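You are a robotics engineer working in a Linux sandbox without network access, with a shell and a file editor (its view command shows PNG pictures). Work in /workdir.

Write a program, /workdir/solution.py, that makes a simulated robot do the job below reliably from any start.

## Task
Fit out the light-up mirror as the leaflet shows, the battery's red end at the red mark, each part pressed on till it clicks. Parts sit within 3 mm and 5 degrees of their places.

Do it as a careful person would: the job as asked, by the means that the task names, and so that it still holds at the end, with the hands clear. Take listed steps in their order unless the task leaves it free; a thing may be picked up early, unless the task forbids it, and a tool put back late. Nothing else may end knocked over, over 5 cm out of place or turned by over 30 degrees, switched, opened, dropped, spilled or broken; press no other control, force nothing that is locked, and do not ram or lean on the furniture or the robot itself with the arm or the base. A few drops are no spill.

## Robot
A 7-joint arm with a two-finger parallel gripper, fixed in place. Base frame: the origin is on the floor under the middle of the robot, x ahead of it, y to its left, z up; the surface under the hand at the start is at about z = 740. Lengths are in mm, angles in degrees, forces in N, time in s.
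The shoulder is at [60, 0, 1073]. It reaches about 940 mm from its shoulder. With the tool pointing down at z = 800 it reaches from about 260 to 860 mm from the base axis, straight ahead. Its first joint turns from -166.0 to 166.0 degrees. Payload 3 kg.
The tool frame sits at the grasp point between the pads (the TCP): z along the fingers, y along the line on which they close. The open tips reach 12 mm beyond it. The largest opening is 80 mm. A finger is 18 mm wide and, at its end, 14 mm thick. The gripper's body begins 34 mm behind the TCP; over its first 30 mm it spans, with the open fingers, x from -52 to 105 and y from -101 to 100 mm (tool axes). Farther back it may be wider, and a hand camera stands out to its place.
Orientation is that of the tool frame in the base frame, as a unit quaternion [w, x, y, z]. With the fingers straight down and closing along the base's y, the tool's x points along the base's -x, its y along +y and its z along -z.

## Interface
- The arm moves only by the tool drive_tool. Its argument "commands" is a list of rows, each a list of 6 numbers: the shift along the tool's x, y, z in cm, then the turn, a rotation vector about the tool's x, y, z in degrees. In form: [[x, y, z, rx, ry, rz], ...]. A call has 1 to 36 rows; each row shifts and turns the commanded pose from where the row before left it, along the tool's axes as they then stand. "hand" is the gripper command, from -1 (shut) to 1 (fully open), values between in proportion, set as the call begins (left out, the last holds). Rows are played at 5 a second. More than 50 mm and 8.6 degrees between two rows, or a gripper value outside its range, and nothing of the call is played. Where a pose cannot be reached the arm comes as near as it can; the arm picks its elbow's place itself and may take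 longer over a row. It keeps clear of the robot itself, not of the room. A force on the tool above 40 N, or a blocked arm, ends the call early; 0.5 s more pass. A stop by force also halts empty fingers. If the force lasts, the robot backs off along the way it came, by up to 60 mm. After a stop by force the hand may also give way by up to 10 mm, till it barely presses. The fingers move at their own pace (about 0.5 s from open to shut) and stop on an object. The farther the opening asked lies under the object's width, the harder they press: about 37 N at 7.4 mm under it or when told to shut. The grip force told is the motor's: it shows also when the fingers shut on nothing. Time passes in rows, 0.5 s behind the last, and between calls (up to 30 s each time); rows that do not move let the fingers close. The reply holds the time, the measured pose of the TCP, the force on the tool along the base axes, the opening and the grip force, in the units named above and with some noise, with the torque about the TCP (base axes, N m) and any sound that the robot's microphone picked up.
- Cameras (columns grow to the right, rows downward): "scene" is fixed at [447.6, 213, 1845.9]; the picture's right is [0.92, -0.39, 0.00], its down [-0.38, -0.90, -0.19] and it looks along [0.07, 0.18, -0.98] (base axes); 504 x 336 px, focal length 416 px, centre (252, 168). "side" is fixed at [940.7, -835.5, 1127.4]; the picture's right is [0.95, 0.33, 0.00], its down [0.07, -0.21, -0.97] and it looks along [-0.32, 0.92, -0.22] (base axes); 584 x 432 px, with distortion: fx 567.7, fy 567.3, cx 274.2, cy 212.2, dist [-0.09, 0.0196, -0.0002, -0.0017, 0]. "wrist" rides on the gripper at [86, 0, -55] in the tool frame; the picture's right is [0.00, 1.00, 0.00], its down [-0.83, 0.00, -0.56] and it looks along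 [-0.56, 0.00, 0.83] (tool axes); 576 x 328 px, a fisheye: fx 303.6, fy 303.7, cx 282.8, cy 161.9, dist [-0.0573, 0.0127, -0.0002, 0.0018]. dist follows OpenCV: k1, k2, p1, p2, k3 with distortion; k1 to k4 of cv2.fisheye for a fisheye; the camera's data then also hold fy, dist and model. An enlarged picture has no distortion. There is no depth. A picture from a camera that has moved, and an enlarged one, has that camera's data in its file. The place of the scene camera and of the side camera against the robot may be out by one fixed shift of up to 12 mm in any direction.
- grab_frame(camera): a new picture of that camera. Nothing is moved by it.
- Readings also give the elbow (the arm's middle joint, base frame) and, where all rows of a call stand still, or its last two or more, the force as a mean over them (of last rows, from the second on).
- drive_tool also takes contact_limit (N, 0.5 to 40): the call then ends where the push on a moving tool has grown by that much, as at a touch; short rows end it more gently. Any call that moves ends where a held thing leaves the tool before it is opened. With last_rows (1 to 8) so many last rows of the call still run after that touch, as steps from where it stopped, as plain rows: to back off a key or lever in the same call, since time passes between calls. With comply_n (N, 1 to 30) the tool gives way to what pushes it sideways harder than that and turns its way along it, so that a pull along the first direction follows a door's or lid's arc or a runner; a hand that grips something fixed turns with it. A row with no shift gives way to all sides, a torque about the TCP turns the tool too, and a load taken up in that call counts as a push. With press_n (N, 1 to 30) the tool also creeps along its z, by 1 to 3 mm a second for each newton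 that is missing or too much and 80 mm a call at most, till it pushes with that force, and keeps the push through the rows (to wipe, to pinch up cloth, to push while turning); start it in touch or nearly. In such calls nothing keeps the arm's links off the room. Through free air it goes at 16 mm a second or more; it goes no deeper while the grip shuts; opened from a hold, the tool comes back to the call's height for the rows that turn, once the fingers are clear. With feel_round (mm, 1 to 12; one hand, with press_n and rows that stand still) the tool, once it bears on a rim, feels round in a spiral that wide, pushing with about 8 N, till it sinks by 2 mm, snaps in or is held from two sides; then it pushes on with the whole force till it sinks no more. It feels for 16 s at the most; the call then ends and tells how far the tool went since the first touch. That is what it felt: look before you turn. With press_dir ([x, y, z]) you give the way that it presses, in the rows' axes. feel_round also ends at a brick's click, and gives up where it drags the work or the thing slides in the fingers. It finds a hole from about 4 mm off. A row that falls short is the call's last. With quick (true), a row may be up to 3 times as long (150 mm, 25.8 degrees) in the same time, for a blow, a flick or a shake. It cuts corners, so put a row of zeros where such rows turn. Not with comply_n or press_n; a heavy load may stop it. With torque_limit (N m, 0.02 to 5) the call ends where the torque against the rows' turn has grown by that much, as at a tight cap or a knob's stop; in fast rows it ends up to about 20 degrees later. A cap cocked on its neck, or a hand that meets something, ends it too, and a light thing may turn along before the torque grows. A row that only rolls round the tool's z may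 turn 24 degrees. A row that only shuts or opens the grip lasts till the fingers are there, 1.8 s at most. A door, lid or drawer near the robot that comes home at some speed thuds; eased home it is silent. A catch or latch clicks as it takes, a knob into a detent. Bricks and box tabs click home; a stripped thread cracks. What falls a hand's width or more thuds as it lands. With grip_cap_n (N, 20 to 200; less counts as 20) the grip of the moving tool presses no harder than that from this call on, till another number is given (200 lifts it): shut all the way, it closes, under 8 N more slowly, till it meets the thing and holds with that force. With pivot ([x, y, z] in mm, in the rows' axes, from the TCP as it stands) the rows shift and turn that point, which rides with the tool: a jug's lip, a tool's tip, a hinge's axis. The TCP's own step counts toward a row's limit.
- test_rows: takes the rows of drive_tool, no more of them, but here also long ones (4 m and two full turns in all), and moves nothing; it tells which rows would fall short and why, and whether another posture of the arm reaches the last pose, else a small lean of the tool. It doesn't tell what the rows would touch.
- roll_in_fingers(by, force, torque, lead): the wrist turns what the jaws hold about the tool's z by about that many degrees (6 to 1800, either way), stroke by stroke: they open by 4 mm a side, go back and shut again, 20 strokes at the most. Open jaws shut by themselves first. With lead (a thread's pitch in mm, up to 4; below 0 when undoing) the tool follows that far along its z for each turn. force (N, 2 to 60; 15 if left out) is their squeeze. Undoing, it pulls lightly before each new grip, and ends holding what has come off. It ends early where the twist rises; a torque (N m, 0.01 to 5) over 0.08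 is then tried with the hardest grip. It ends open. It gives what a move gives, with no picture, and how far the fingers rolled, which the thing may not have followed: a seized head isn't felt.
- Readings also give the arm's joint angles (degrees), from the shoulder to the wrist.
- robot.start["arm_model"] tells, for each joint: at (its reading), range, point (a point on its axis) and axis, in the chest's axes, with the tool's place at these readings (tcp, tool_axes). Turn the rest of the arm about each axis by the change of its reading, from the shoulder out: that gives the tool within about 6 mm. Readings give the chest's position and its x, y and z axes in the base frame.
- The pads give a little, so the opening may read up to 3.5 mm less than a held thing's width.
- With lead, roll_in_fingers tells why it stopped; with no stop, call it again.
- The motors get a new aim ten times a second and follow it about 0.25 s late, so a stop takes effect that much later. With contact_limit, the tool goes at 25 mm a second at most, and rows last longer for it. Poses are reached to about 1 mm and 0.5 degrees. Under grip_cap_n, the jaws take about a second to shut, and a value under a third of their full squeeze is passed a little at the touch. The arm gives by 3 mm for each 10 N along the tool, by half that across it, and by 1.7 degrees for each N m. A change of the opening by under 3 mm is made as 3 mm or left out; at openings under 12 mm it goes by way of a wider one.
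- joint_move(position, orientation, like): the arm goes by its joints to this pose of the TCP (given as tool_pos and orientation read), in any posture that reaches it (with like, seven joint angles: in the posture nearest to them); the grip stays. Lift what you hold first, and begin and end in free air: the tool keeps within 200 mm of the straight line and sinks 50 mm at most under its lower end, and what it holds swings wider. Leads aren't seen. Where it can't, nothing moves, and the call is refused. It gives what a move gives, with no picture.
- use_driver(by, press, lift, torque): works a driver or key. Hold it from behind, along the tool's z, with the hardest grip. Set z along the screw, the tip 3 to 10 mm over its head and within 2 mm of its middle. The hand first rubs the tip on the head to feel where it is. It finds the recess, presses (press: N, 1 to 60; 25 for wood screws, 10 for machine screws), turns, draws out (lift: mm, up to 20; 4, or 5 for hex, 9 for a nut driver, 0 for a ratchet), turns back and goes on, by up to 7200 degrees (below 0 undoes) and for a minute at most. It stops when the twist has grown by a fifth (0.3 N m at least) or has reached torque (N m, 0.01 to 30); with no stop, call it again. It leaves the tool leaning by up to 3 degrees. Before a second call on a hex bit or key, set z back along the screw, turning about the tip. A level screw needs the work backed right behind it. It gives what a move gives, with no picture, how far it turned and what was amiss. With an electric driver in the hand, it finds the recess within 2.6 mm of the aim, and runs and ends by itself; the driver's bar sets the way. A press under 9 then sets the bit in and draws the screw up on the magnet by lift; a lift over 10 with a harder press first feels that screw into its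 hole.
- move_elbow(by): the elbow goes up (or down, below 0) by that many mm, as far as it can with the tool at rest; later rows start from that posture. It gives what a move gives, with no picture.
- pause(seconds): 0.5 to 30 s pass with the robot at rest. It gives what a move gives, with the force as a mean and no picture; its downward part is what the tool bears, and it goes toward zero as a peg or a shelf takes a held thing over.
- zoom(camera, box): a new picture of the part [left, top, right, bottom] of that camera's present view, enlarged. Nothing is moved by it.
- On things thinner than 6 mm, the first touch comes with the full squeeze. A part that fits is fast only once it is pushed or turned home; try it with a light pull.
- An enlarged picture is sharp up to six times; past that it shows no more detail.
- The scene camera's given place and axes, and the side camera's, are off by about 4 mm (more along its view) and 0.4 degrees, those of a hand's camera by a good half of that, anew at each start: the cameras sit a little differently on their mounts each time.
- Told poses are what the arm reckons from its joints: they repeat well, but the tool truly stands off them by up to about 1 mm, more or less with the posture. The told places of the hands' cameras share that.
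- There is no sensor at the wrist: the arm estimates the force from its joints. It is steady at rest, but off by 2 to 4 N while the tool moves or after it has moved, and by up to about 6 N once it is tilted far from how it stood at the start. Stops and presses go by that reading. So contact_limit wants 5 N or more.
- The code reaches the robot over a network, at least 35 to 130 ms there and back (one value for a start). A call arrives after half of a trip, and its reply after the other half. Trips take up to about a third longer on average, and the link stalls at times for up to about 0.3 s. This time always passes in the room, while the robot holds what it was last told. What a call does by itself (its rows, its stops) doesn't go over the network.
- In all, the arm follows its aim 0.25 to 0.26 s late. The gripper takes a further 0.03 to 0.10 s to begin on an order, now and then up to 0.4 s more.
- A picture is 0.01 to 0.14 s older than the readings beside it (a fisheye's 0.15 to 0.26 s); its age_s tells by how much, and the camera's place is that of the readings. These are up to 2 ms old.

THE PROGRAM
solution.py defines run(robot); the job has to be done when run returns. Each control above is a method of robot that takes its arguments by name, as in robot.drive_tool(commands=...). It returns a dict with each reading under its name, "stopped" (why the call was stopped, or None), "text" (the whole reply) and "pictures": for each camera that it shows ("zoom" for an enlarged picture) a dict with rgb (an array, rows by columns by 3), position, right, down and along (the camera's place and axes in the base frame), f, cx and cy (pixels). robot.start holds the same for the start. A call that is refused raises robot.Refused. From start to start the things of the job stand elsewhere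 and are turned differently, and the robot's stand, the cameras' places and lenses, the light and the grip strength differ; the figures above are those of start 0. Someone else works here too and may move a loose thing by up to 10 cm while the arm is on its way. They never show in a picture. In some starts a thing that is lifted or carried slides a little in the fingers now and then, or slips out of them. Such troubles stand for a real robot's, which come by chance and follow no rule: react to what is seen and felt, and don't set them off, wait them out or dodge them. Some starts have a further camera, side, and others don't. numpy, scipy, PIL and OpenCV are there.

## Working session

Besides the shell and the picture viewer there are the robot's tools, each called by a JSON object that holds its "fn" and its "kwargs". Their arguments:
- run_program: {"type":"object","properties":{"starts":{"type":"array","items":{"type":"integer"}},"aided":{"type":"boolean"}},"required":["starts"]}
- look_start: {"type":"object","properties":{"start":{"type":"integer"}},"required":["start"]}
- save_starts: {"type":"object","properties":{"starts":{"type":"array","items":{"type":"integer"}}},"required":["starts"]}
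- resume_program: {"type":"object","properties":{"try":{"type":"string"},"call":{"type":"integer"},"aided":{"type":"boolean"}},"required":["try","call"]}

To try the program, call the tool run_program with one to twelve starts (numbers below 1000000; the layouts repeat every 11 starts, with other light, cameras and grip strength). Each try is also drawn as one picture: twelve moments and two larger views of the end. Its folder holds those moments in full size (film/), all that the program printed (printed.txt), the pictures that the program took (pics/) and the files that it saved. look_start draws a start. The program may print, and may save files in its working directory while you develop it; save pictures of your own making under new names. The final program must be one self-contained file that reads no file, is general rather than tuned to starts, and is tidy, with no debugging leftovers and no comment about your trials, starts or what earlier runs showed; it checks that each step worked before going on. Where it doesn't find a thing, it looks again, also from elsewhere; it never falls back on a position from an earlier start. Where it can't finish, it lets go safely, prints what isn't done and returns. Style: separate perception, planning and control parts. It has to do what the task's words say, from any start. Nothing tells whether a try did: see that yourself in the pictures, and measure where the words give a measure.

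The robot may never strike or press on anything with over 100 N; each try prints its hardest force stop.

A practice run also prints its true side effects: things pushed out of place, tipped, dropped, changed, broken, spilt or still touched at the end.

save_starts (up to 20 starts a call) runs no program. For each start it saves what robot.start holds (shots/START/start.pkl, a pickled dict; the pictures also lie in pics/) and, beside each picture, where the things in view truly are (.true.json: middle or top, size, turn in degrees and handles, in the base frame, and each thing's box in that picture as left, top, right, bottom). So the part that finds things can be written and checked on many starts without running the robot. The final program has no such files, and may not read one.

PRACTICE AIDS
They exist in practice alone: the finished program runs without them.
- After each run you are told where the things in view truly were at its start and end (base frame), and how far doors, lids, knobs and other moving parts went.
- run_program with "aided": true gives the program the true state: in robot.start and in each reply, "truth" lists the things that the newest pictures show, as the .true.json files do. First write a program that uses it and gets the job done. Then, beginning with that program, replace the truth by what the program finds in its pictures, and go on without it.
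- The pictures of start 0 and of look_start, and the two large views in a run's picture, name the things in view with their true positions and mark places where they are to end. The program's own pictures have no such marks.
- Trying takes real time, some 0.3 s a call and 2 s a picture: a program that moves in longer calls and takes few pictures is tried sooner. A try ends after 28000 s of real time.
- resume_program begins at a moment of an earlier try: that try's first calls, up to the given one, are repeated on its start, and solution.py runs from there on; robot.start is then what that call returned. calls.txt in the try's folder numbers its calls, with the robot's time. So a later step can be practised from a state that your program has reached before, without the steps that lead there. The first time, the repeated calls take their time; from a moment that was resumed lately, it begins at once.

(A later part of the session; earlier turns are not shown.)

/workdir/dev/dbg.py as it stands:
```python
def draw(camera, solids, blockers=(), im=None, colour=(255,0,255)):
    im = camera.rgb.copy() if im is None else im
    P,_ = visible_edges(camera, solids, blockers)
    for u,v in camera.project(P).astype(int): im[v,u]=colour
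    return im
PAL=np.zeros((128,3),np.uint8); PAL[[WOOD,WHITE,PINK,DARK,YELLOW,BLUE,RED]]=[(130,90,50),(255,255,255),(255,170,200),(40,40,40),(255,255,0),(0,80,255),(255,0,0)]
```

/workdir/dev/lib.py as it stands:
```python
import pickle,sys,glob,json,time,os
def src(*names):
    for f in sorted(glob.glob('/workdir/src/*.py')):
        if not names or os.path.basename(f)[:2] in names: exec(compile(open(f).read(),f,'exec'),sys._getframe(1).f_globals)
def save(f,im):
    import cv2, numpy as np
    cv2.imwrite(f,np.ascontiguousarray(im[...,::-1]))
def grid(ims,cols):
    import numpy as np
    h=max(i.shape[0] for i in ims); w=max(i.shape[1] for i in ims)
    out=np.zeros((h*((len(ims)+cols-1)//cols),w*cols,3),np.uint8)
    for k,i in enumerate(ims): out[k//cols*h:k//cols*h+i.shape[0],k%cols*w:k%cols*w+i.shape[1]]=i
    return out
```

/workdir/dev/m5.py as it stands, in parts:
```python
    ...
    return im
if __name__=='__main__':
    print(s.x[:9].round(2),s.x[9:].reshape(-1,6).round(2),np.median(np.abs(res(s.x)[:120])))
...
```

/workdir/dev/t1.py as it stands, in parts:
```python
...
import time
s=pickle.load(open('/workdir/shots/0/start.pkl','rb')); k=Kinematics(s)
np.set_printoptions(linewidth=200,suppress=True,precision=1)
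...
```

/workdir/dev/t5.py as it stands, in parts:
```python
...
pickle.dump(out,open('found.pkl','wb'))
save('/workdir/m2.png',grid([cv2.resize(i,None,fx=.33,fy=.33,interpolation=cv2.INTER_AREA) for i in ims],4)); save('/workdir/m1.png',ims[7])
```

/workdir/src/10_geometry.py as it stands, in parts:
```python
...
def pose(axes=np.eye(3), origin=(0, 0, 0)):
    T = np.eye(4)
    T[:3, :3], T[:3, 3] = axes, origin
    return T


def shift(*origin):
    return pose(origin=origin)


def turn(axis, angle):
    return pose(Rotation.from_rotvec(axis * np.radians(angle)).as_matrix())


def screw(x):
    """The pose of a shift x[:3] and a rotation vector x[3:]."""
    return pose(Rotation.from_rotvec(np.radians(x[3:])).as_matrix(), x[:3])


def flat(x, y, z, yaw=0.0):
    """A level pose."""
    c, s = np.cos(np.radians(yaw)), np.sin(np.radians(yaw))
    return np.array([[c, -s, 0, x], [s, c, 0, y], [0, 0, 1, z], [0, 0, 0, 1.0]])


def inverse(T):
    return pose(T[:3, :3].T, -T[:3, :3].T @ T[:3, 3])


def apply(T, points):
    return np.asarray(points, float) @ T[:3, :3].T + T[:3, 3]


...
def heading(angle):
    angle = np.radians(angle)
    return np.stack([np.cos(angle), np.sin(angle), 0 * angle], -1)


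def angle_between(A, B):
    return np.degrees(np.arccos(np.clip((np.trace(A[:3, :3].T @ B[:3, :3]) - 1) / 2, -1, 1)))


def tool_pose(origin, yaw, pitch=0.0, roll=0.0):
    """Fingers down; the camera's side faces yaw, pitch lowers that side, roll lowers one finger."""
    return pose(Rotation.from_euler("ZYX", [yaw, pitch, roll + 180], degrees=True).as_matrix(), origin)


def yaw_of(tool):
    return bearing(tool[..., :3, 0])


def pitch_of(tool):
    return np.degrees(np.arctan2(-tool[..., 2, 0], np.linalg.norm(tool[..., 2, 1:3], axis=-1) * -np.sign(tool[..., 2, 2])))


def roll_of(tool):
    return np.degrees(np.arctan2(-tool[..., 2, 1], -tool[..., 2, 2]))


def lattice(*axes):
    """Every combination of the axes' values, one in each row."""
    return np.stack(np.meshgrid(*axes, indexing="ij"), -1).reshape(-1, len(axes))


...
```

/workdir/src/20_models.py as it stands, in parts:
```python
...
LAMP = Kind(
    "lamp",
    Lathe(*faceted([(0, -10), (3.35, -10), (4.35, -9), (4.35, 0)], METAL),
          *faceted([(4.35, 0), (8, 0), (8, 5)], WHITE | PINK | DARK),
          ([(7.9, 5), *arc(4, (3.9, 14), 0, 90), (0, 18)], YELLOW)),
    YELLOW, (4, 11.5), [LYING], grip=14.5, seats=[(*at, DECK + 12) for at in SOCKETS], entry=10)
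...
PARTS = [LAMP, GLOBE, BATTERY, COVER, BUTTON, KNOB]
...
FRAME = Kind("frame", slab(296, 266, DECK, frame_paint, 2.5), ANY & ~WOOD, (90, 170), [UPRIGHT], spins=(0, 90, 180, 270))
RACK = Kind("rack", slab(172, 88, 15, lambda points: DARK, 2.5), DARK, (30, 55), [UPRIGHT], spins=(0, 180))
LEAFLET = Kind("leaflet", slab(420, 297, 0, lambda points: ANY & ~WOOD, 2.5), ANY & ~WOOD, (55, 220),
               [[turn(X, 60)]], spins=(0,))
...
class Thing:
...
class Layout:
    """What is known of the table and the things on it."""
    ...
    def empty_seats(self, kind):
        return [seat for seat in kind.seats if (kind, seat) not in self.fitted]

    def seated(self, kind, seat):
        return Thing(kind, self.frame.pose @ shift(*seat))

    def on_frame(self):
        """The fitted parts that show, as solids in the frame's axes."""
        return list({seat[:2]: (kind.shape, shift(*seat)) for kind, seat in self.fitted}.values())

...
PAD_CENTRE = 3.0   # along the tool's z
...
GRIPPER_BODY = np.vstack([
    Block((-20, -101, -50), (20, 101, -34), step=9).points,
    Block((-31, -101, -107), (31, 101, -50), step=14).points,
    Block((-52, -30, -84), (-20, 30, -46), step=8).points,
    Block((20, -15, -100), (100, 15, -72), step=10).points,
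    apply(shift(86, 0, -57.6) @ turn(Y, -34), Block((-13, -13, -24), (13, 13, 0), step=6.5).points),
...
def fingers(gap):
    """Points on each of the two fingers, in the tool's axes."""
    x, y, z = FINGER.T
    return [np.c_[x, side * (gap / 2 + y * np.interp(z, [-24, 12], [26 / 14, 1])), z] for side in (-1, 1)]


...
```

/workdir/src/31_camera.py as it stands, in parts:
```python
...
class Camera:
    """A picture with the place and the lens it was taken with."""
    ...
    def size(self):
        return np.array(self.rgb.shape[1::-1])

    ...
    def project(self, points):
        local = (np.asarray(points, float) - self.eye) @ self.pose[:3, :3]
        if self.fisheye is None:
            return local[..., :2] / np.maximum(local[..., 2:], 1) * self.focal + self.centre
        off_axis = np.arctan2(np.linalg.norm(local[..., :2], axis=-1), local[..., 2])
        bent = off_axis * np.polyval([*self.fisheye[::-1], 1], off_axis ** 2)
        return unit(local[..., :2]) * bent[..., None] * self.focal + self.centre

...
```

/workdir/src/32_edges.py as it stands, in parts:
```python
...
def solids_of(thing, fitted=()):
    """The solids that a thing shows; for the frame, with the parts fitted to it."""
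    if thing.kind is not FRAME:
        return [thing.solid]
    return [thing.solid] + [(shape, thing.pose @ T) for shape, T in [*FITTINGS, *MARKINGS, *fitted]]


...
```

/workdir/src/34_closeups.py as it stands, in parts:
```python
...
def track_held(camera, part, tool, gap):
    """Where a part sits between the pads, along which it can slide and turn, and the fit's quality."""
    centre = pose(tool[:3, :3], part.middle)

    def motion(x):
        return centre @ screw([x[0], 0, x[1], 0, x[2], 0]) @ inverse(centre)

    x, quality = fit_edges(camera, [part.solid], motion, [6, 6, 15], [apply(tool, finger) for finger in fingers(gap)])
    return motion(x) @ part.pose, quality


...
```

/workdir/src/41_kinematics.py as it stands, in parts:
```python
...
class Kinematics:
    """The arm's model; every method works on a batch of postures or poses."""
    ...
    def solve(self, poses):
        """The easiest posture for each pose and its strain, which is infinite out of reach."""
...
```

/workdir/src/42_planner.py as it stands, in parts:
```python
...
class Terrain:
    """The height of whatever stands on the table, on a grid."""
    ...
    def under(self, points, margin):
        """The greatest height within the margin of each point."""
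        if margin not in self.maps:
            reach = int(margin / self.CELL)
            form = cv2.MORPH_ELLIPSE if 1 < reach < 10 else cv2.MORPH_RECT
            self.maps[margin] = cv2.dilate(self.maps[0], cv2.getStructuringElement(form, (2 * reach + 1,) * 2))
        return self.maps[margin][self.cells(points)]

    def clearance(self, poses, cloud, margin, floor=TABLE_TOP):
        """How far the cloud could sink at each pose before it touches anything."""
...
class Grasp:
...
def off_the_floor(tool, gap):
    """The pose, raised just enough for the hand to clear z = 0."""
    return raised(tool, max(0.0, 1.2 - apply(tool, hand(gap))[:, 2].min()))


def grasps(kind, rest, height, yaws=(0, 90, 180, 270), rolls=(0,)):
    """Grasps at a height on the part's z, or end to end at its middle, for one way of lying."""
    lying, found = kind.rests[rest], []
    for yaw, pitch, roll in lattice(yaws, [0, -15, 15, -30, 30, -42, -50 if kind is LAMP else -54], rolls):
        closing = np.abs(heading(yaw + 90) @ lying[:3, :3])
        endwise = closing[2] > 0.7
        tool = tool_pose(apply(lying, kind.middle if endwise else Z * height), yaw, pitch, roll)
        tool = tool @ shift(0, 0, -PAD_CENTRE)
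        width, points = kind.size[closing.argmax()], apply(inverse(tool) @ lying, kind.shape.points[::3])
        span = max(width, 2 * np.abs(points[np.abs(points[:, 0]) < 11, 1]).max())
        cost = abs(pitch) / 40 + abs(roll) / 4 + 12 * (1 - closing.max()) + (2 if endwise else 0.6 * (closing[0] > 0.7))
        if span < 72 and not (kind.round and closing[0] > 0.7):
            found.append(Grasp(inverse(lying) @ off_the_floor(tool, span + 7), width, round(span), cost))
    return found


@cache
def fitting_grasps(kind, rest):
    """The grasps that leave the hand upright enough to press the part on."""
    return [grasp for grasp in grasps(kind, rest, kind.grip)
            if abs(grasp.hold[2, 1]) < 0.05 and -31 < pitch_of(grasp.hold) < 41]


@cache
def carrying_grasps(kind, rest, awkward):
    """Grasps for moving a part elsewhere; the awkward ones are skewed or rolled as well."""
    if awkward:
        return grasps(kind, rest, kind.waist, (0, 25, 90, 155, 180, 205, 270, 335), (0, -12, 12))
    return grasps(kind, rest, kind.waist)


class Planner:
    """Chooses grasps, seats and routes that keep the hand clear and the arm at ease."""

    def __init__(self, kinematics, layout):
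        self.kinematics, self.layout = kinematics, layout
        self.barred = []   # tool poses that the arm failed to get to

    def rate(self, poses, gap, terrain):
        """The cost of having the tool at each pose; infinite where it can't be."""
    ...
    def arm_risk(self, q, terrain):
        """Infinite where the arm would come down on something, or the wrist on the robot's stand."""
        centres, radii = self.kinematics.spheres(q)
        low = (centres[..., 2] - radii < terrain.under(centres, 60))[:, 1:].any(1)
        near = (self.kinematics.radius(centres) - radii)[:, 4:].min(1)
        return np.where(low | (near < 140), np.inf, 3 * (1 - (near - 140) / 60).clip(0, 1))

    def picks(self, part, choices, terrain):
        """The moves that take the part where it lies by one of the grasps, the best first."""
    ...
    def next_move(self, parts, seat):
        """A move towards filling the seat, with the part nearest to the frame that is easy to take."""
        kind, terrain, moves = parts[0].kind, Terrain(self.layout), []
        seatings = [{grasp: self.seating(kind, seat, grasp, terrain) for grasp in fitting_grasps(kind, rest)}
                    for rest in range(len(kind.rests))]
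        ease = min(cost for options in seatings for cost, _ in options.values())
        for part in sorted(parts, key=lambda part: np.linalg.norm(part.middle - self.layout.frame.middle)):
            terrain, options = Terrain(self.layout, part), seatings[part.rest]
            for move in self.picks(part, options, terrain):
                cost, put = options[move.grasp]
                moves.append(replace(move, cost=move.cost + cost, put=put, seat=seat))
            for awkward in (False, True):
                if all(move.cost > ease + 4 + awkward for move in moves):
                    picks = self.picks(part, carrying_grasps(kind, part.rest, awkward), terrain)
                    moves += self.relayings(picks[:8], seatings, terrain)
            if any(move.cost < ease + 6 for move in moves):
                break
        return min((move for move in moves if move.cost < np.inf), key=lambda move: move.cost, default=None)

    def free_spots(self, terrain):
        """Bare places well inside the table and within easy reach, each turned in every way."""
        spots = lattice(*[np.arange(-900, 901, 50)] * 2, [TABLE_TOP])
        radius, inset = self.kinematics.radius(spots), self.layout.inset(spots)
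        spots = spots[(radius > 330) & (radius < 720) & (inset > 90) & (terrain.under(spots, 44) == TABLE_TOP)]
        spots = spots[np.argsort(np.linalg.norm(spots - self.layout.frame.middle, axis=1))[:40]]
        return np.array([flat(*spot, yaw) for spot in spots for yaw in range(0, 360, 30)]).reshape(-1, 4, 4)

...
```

```bash
cd /workdir && head -75 runs/019_start0/printed.txt | cut -c1-170; wc -l src/*.py | tail -1
```

```text
  #0 survey True [8, 8, 1, 1, 1, 1] odd [] [485.1, 369.7, 753.0]
  #1 marks True
  #2 marks True
  #3 marks True
  #4 marks True
  #5 marks True
  mount [1.49, 0.21, -1.61] [0.2, -0.07, 0.2] frame [490.4, 361.2, 753.0] -45.44 misfit 0.39
  scene [5.3, -8.3, -2.1] [0.0, 0.0, -0.6]
  #6 survey True [8, 8, 1, 1, 1, 1] odd [] [490.4, 361.2, 753.0]
  #7 examine lamp 0 [627.9, 142.2] moved [-0.5, -0.8, 0.0] 5 q0.85
t42 pick lamp [628.0, 142.0] pitch -15 gap 29 cost 3.2 -> [650.0, 47.0]
   gap 14.7 37.1
  #8 examine lamp 0 [647.4, 49.3] moved [-2.7, -0.8, 0.0] 0 q0.91
t66 pick lamp [647.0, 49.0] pitch -50 gap 29 cost 1.6 -> (116, 100, 38.0)
   gap 14.4 37.1
  #9 frame [-1.1, 0.4, -0.1] [0.0, 0.0, 0.1] q0.88
  #10 held [0.6, -0.0, -0.1] [-0.0, -0.1, -0.0] q0.79
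     {'contact_limit': 7} [0.6, 0.1, 8.6] F [-0.8, 1.2, -3.3] gap 14.4  stop
     {'contact_limit': 15} [0.8, 0.1, 1.6] F [-2.8, 0.9, 4.0] gap 14.4  
     {'contact_limit': 30} [1.3, -0.2, -1.0] F [-11.8, -3.6, 27.0] gap 14.7 snap 
  #11 examine lamp 0 [755.7, 383.7] moved [-0.2, 0.2, 0.0] 2 q0.74
t105 pick lamp [756.0, 384.0] pitch -0 gap 29 cost 3.7 -> [650.0, 47.0]
   gap 14.4 37.0
  #12 examine lamp 0 [652.7, 49.2] moved [2.4, -0.5, 0.0] 0 q0.92
t129 pick lamp [653.0, 49.0] pitch -50 gap 29 cost 1.6 -> (-116, -46, 38.0)
   gap 14.4 37.1
  #13 frame [0.6, 0.5, 0.4] [0.0, 0.0, -0.3] q0.81
  #14 held [-0.2, 0.0, 0.1] [0.0, 0.7, 0.0] q0.73
     {'contact_limit': 7} [-0.1, -0.3, 0.7] F [-2.7, 4.6, 0.2] gap 14.4  stop
     {'contact_limit': 30} [0.1, -0.2, -2.1] F [-3.6, 3.4, 1.1] gap 14.4 snap stop
  #15 examine lamp 0 [798.9, 314.4] moved [-0.1, -0.1, 0.0] 3 q0.83
t168 pick lamp [799.0, 314.0] pitch -15 gap 29 cost 4.6 -> [650.0, 46.0]
   gap 14.7 37.1
  #16 examine lamp 0 [647.6, 49.7] moved [-2.7, -0.4, 0.0] 0 q0.90
t196 pick lamp [648.0, 50.0] pitch -50 gap 29 cost 1.5 -> (39, 100, 38.0)
   gap 14.4 36.5
  #17 frame [-0.1, 0.6, 0.3] [0.0, 0.0, 0.0] q0.85
  #18 held [0.1, 0.0, 0.0] [-0.0, 0.5, -0.0] q0.70
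     {'contact_limit': 7} [0.4, 0.5, 8.3] F [-4.0, 1.6, 1.0] gap 14.4  stop
     {'contact_limit': 15} [0.7, 0.4, 8.1] F [-4.0, 2.1, 0.3] gap 14.4  stop
     {'press_n': 9, 'feel_round': 4} [0.7, -0.1, 1.3] F [-3.0, 1.4, 0.7] gap 14.4  stopped in row 10: it sank and bears again, or is held from two sides; the commanded po
     {'contact_limit': 30} [1.0, -0.4, -1.3] F [-12.0, -3.1, 25.5] gap 14.4 snap 
  #19 examine lamp 0 [825.8, 283.6] moved [0.1, -0.0, 0.0] 1 q0.85
t242 pick lamp [826.0, 284.0] pitch 15 gap 29 cost 3.7 -> [650.0, 47.0]
   gap 14.7 37.2
  #20 examine lamp 0 [653.0, 49.8] moved [2.3, -0.6, 0.0] 0 q0.93
t264 pick lamp [653.0, 50.0] pitch -50 gap 29 cost 1.5 -> (-116, 100, 38.0)
   gap 14.4 36.9
  #21 frame [-0.1, 0.5, -0.0] [0.0, 0.0, -0.1] q0.83
  #22 held [0.5, -0.0, 0.1] [0.0, 0.3, 0.0] q0.94
     {'contact_limit': 7} [0.9, 0.1, 1.5] F [-3.0, -0.2, 4.4] gap 14.4  
     {'contact_limit': 30} [1.2, -0.1, -2.2] F [-5.6, -5.4, 25.7] gap 14.4 snap 
  #23 examine lamp 0 [875.0, 145.2] moved [-0.2, -0.5, 0.0] 4 q0.87
t302 pick lamp [875.0, 145.0] pitch -15 gap 34 cost 5.3 -> [650.0, 46.0]
   gap 14.7 36.9
     {'contact_limit': 7} [650.6, 46.3, 755.5] F [-2.9, 1.2, -0.7] gap 14.4  stop
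  #24 examine lamp 0 [655.4, 52.3] moved [4.5, 2.1, 0.0] 24 q0.93
t332 pick lamp [655.0, 52.0] pitch -50 gap 29 cost 1.8 -> (-39, 100, 38.0)
   gap 14.4 36.6
  #25 frame [-0.1, 0.6, -0.3] [0.0, 0.0, -0.0] q0.84
  #26 held [0.5, 0.0, -0.1] [0.0, -0.3, 0.0] q0.70
     {'contact_limit': 7} [0.0, -0.2, 1.7] F [-3.2, 2.9, 0.3] gap 14.4  stop
     {'contact_limit': 30} [0.9, -0.2, -1.5] F [-5.3, -3.3, 23.9] gap 14.7 snap 
  #27 examine lamp 0 [800.4, 0.4] moved [0.8, 0.3, 0.0] 10 q0.80
t375 pick lamp [800.0, 0.0] pitch -0 gap 29 cost 2.6 -> [750.0, -53.0]
lamp: the fingers did not close on the part
  #28 survey True [3, 8, 1, 1, 1, 1] odd [] [490.4, 361.2, 753.0]
  #29 examine lamp 0 [739.5, -18.2] moved [0.2, -0.2, 0.0] 1 q0.79
t406 pick lamp [740.0, -18.0] pitch -0 gap 29 cost 2.5 -> [750.0, -53.0]
   gap 14.4 36.7
  #30 examine lamp 0 [753.0, -49.9] moved [2.7, -0.2, 0.0] 0 q0.99
t431 pick lamp [753.0, -50.0] pitch -50 gap 29 cost 1.4 -> (116, -46, 38.0)
   gap 14.4 37.1
  #31 frame [-0.9, 1.0, 0.0] [0.0, 0.0, 0.0] q0.83
  #32 held [0.7, -0.0, 0.1] [0.0, 0.3, 0.0] q0.69
 1640 total
```

```bash
cd /workdir/dev && cat > logs.py <<'EOF'
from lib import *; src('10','20','31','32','33','34','41','42'); exec(open('/workdir/dev/dbg.py').read())
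K={k.name:k for k in [*PARTS,FRAME,RACK,LEAFLET]}
def load(run): return pickle.load(open(glob.glob(f'/workdir/runs/{run}*')[0]+'/log.pkl' if not os.path.isdir(f'/workdir/runs/{run}') else f'/workdir/runs/{run}/log.pkl','rb'))
def cam(e):
    T=e['pose']; return Camera(dict(rgb=np.ascontiguousarray(cv2.imdecode(e['jpg'],1)[...,::-1]),right=T[:3,0],down=T[:3,1],along=T[:3,2],position=T[:3,3],f=e['focal'][0],fy=e['focal'][1],cx=e['centre'][0],cy=e['centre'][1]))
def layout(e):
    L=Layout(e.get('table'),Thing(FRAME,e['frame']),fitted=[(K[k],s) for k,s in e['fitted']])
    for k,T in e.get('things',[]):
        t=Thing(K[k],T)
        if t.kind is RACK: L.rack=t
        elif t.kind is LEAFLET: L.leaflet=t
        elif t.kind is not FRAME: L.loose.append(t)
    return L
def fb(e): return [apply(e['tool'],f) for f in fingers(e['gap'])]
def picture(e,i=''):
    c=cam(e); im=c.rgb.copy(); G=(0,255,0)
    if e['tag']=='survey':
        L=layout(e)
        for k,T in e['things']: draw(c,solids_of(Thing(K[k],T),L.on_frame()),im=im,colour=G)
    elif e['tag']=='frame': draw(c,solids_of(Thing(FRAME,e['found']),layout(e).on_frame()),e['blockers'],im,G)
    elif e['tag']=='marks': draw(c,solids_of(Thing(FRAME,e['frame'])),e['blockers'],im,G)
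    elif 'found' in e: draw(c,[(K[e['kind']].shape,e['found'])],fb(e),im,G)
    cv2.putText(im,f"{i} {e['tag']} {e.get('q',0):.2f}",(5,20),0,.7,(255,0,255),2)
    return im
def kinematics():
    return Kinematics(pickle.load(open('/workdir/shots/0/start.pkl','rb')))
if __name__=='__main__':
    g=load(sys.argv[1]); ims=[picture(g[int(i)],i) for i in sys.argv[2:]]
    save('/workdir/m1.png',grid(ims,min(3,len(ims))))
EOF
python logs.py 019 8 9 10 17 18 27 && cat > t9.py <<'EOF'
from logs import *
g=load('019'); L=layout(g[-1]); P=Planner(kinematics(),L); t=Terrain(L)
seat=L.empty_seats(LAMP)[0]; print(seat)
gr=fitting_grasps(LAMP,0)[0]
for s in LAMP.spins:
    T=(L.seated(LAMP,seat).pose@turn(Z,s)@gr.hold)[None]; q,st=P.kinematics.solve(T)
    pts=apply(T[0],GRIPPER_BODY); i=(pts[:,2]-t.under(pts,2)).argmin()
    print(s,t.clearance(T,np.vstack(fingers(23)),2).round(1),t.clearance(T,GRIPPER_BODY,2).round(1),GRIPPER_BODY[i].round(),st.round(1),P.arm_risk(q,t),end=' | ')
p=[p for p in L.loose if p.kind is LAMP][0]; print(p.middle,len(P.picks(p,carrying_grasps(LAMP,0,False),Terrain(L,p))),len(P.free_spots(t)))
EOF
python t9.py
```

```text
(116, 27, 38.0)
0 [1.8] [5.1] [ 97. -13. -50.] [0.6] [0.] | 15 [1.8] [5.1] [ 97. -13. -50.] [1.8] [0.] | 30 [1.8] [5.1] [ 97. -13. -50.] [4.1] [0.] | 45 [1.8] [5.1] [ 97. -13. -50.] [8.] [0.] | 60 [1.8] [5.1] [ 97. -13. -50.] [12.6] [0.] | 75 [1.8] [5.1] [ 97. -13. -50.] [inf] [0.] | 90 [1.8] [-3.5] [103.   6. -60.] [12.4] [0.] | 105 [1.8] [5.1] [ 97.   0. -50.] [8.2] [0.] | 120 [1.8] [7.1] [ 97. -13. -50.] [1.3] [0.] | 135 [1.8] [7.1] [ 97. -13. -50.] [0.4] [0.] | 150 [1.8] [7.1] [ 97.   6. -50.] [0.2] [0.] | 165 [1.8] [26.] [ -4.  66. -34.] [0.2] [0.] | 180 [1.8] [14.1] [ 97. -13. -50.] [0.1] [0.] | 195 [1.8] [14.1] [ 97. -13. -50.] [0.1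] [0.] | 210 [1.8] [11.3] [ 20. -66. -34.] [0.] [0.] | 225 [1.8] [10.1] [ 20. -48. -34.] [0.] [0.] | 240 [1.8] [15.2] [ 31. -34. -50.] [0.] [0.] | 255 [1.8] [10.] [ 20. -92. -34.] [0.] [0.] | 270 [1.8] [15.7] [ 31. -74. -50.] [0.2] [0.] | 285 [1.8] [5.1] [ 97. -13. -50.] [0.8] [0.] | 300 [1.8] [5.1] [ 97. -13. -50.] [1.8] [0.] | 315 [1.8] [-26.8] [ 97.  -6. -50.] [3.1] [0.] | 330 [1.8] [5.1] [ 97. -13. -50.] [1.6] [0.] | 345 [1.8] [5.1] [ 97. -13. -50.] [0.8] [0.] | [788.83386998 257.65030335 748.        ] 0 144
```

View /workdir/m1.png

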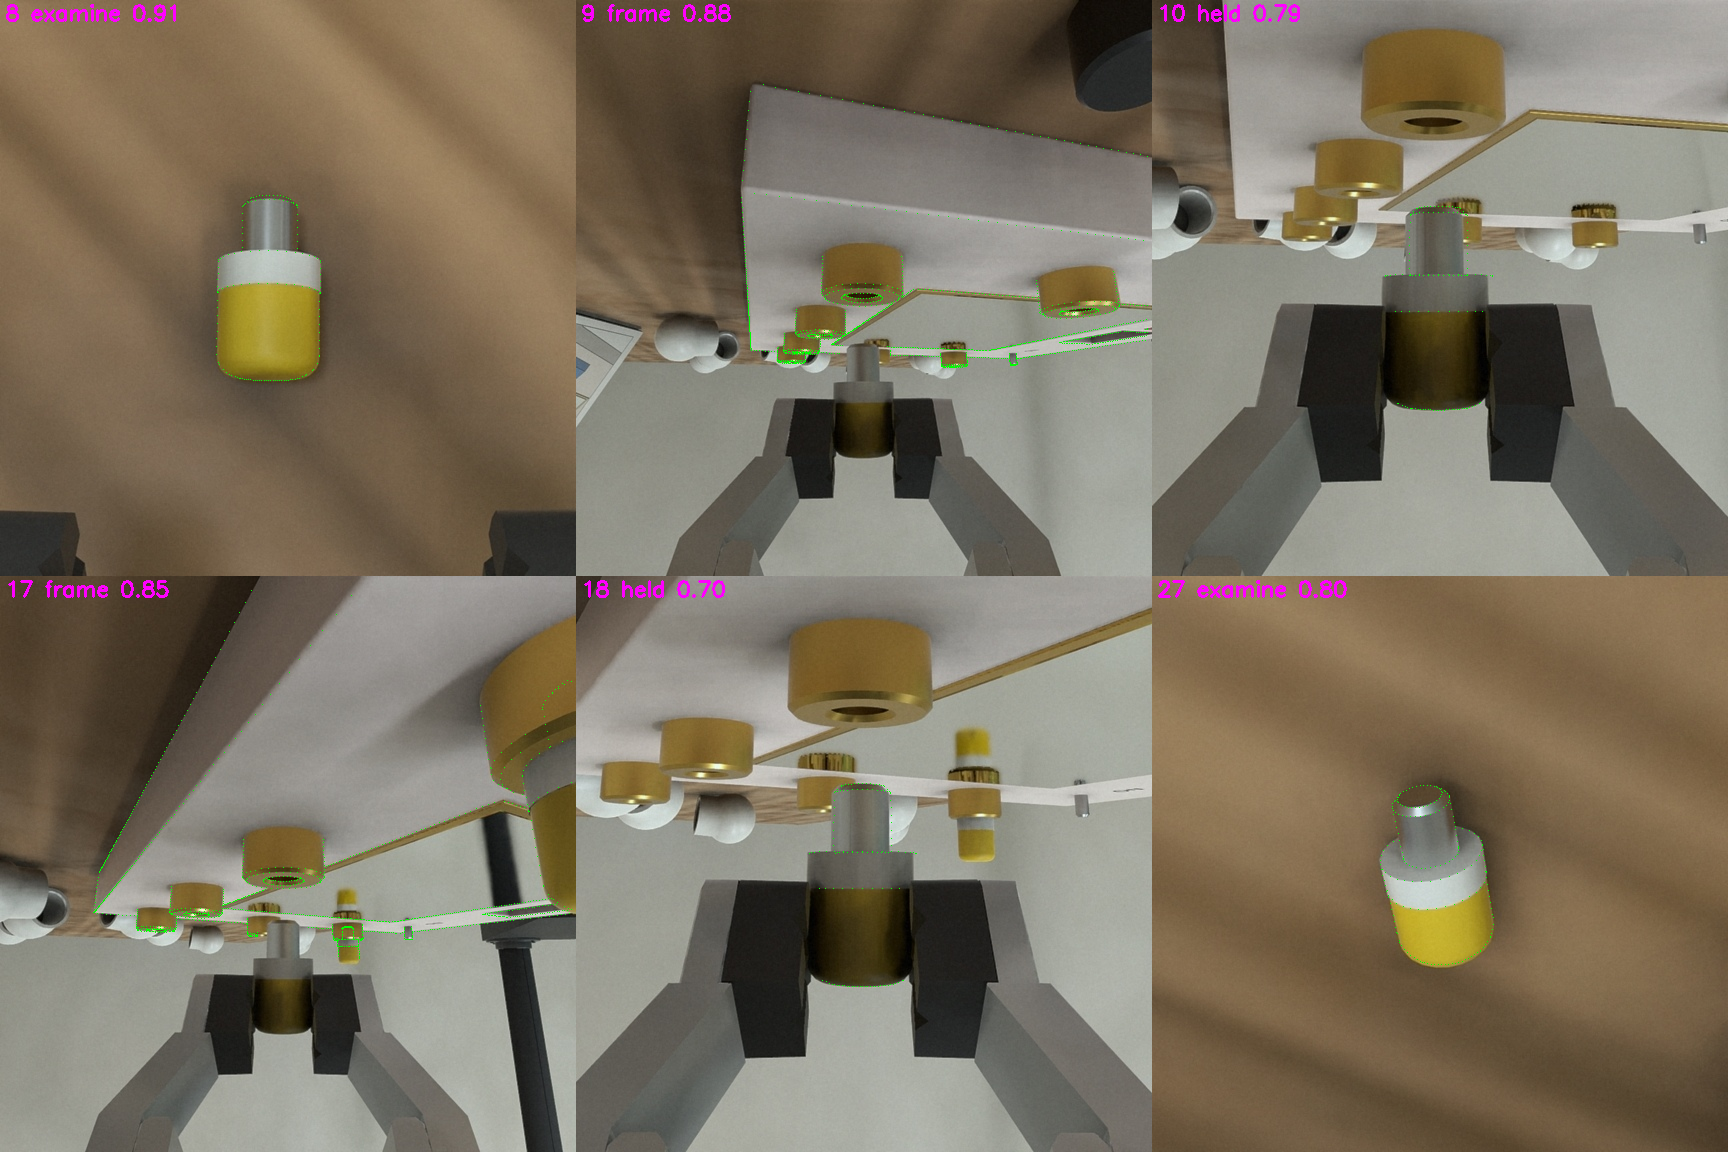

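```bash
cd /workdir/dev && cat > t9.py <<'EOF'
from logs import *
g=load('019'); L=layout(g[-1]); P=Planner(kinematics(),L)
p=[p for p in L.loose if p.kind is LAMP][0]; t=Terrain(L,p)
print(apply(inverse(L.rack.pose),p.middle).round(), [(q.kind.name,(q.middle-p.middle).round()) for q in L.loose if np.linalg.norm(q.middle-p.middle)<90])
for gr in carrying_grasps(LAMP,0,True):
    T=(p.pose@gr.hold)[None]
    if abs(pitch_of(T[0]))<1 and abs(roll_of(T[0]))<1: print(round(yaw_of(T[0])),gr.span,t.clearance(T,np.vstack(fingers(gr.span+6)),2).round(1),t.clearance(T,GRIPPER_BODY,2).round(1))
print(len(P.picks(p,carrying_grasps(LAMP,0,True),t)))
im=picture(g[-1]); c=cam(g[-1]); u,v=c.project(p.middle).astype(int); save('/workdir/m1.png',cv2.resize(im[max(0,v-150):v+150,u-200:u+200],None,fx=2,fy=2))
EOF
python t9.py
```

```text
[ 14. -65.   8.] [('lamp', array([0., 0., 0.]))]
-65 16 [-15.8] [30.2]
-40 21 [-15.8] [30.2]
25 28 [-15.8] [30.2]
90 21 [-15.8] [30.2]
115 16 [-15.8] [30.2]
140 21 [-15.8] [30.2]
-155 28 [-15.8] [30.2]
-90 21 [-15.8] [30.2]
0
```

View /workdir/m1.png

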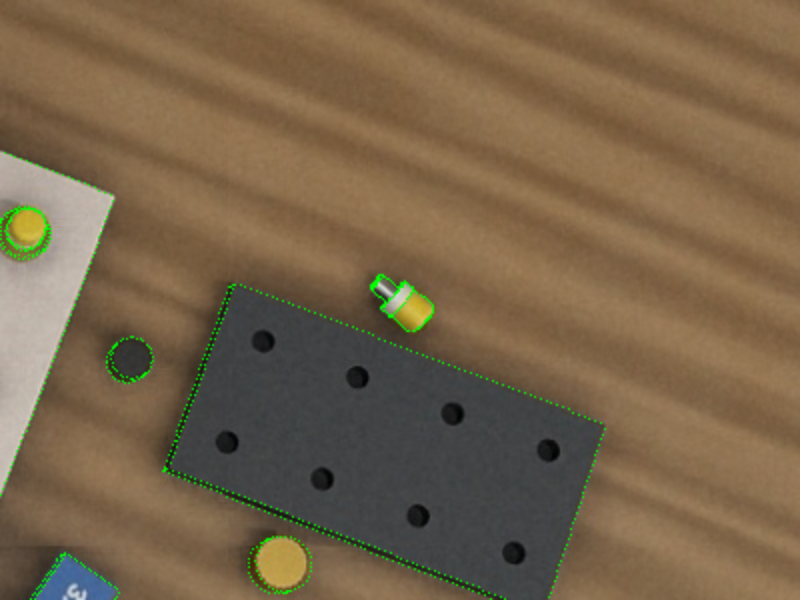

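```bash
cd /workdir && cat > dev/ed.py <<'EOF'
import os; os.chdir('/workdir/src')
def sub(f, a, b, n=1):
    s=open(f).read(); assert a in s, (f,a); open(f,'w').write(s.replace(a,b,n))
def between(f,a,b,new):
    s=open(f).read(); i=s.index(a); j=s.index(b,i) if b else len(s); open(f,'w').write(s[:i]+new+s[j:])
G,M,C,E,S,U,KI,P,A,J='10_geometry.py 20_models.py 31_camera.py 32_edges.py 33_survey.py 34_closeups.py 41_kinematics.py 42_planner.py 51_arm.py 60_job.py'.split()
EOF
cd dev && python - <<'EOF'
from ed import *
between(P,'def grasps(','@cache\ndef fitting','''def grasps(kind, rest, height, yaw_step=90, rolls=(0,), offsets=(0,)):
    """Grasps at a height on the part's z, or end to end at its middle, for one way of lying."""
    lying, found = kind.rests[rest], []
    yaws = range(0, 360, 180 if Thing(kind, lying).stands_round else yaw_step)
    pitches = 0, -15, 15, -30, 30, -42, -50 if kind is LAMP else -54
    for yaw, pitch, roll, offset in lattice(yaws, pitches, rolls, offsets):
        closing = np.abs(heading(yaw + 90) @ lying[:3, :3])
        endwise = closing[2] > 0.7
        tool = tool_pose(apply(lying, kind.middle if endwise else Z * height), yaw, pitch, roll)
        tool = tool @ shift(offset, 0, -PAD_CENTRE)
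        width, points = kind.size[closing > 0.4].min(), apply(inverse(tool) @ lying, kind.shape.points[::3])
        span = max(width, 2 * np.abs(points[np.abs(points[:, 0]) < 11, 1]).max())
        cost = abs(pitch) / 40 + abs(roll) / 4 + abs(offset) / 3 + 12 * (1 - closing.max())
        cost += 2 * endwise + 0.6 * (closing[0] > 0.7)
        if span < 72:
            found.append(Grasp(inverse(lying) @ off_the_floor(tool, span + 7), width, round(span), cost))
    return found


''')
between(P,'@cache\ndef carrying','class Planner','''@cache
def carrying_grasps(kind, rest, tier):
    """Grasps for moving a part elsewhere: square ones, skewed ones, or also rolled and off-centre."""
    return grasps(kind, rest, kind.waist, *[(), (15,), (15, (0, -12, 12), (0, -4, 4))][tier])


''')
sub(P,'''            for awkward in (False, True):
                if all(move.cost > ease + 4 + awkward for move in moves):
                    picks = self.picks(part, carrying_grasps(kind, part.rest, awkward), terrain)''','''            for tier, bearable in enumerate((4, 5, 8)):
                if all(move.cost > ease + bearable for move in moves):
                    picks = self.picks(part, carrying_grasps(kind, part.rest, tier), terrain)''')
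sub(U,'''screw([x[0], 0, x[1], 0, x[2], 0])''','''screw([*x[:3], 0, x[3], 0])''')
sub(U,'[6, 6, 15]','[6, 2, 6, 15]')
EOF
cat > t10.py <<'EOF'
from logs import *
g=load(sys.argv[1])
for i,e in enumerate(g):
    if e['tag']=='held':
        p=Thing(K[e['kind']],e['prior']); T,q=track_held(cam(e),p,e['tool'],e['gap']); A=flat(0,0,0,yaw_of(e['tool']))[:3,:3]
        f=g[i-1]; D=f['found']@inverse(f['frame'])
        print(i,e['kind'],((Thing(p.kind,T).middle-p.middle)@A).round(1),round(angle_between(T,p.pose),1),round(q,2),'frame',((apply(D,f['near'])-f['near'])@A).round(1))
L=layout(g[-1]); P=Planner(kinematics(),L); p=[p for p in L.loose if p.kind is LAMP]; t0=time.time()
m=P.next_move(p,L.empty_seats(LAMP)[0]); print(m.cost,m.gap,yaw_of(m.pick),pitch_of(m.pick),roll_of(m.pick),time.time()-t0)
EOF
python t10.py 019
```

```text
10 lamp [0.4 0.6 0. ] 0.8 0.92 frame [-1.1  0.4 -0.1]
14 lamp [-0.1  0.6  0.1] 0.9 0.93 frame [0.6 0.5 0.4]
18 lamp [0.2 0.4 0. ] 0.4 0.92 frame [-0.1  0.6  0.3]
22 lamp [0.5 0.1 0.1] 0.4 0.96 frame [-0.1  0.5 -0. ]
26 lamp [ 0.7  0.8 -0. ] 0.2 0.9 frame [-0.1  0.6 -0.3]
32 lamp [0.7 0.5 0.2] 0.8 0.95 frame [-0.9  1.   0. ]
36 lamp [ 0.7  0.3 -0.2] 0.3 0.89 frame [-0.3  0.9 -0.1]
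6.360831574594198 42 -139.6269077540396 -0.0 -7.0167092985348775e-15 0.5006058216094971
```

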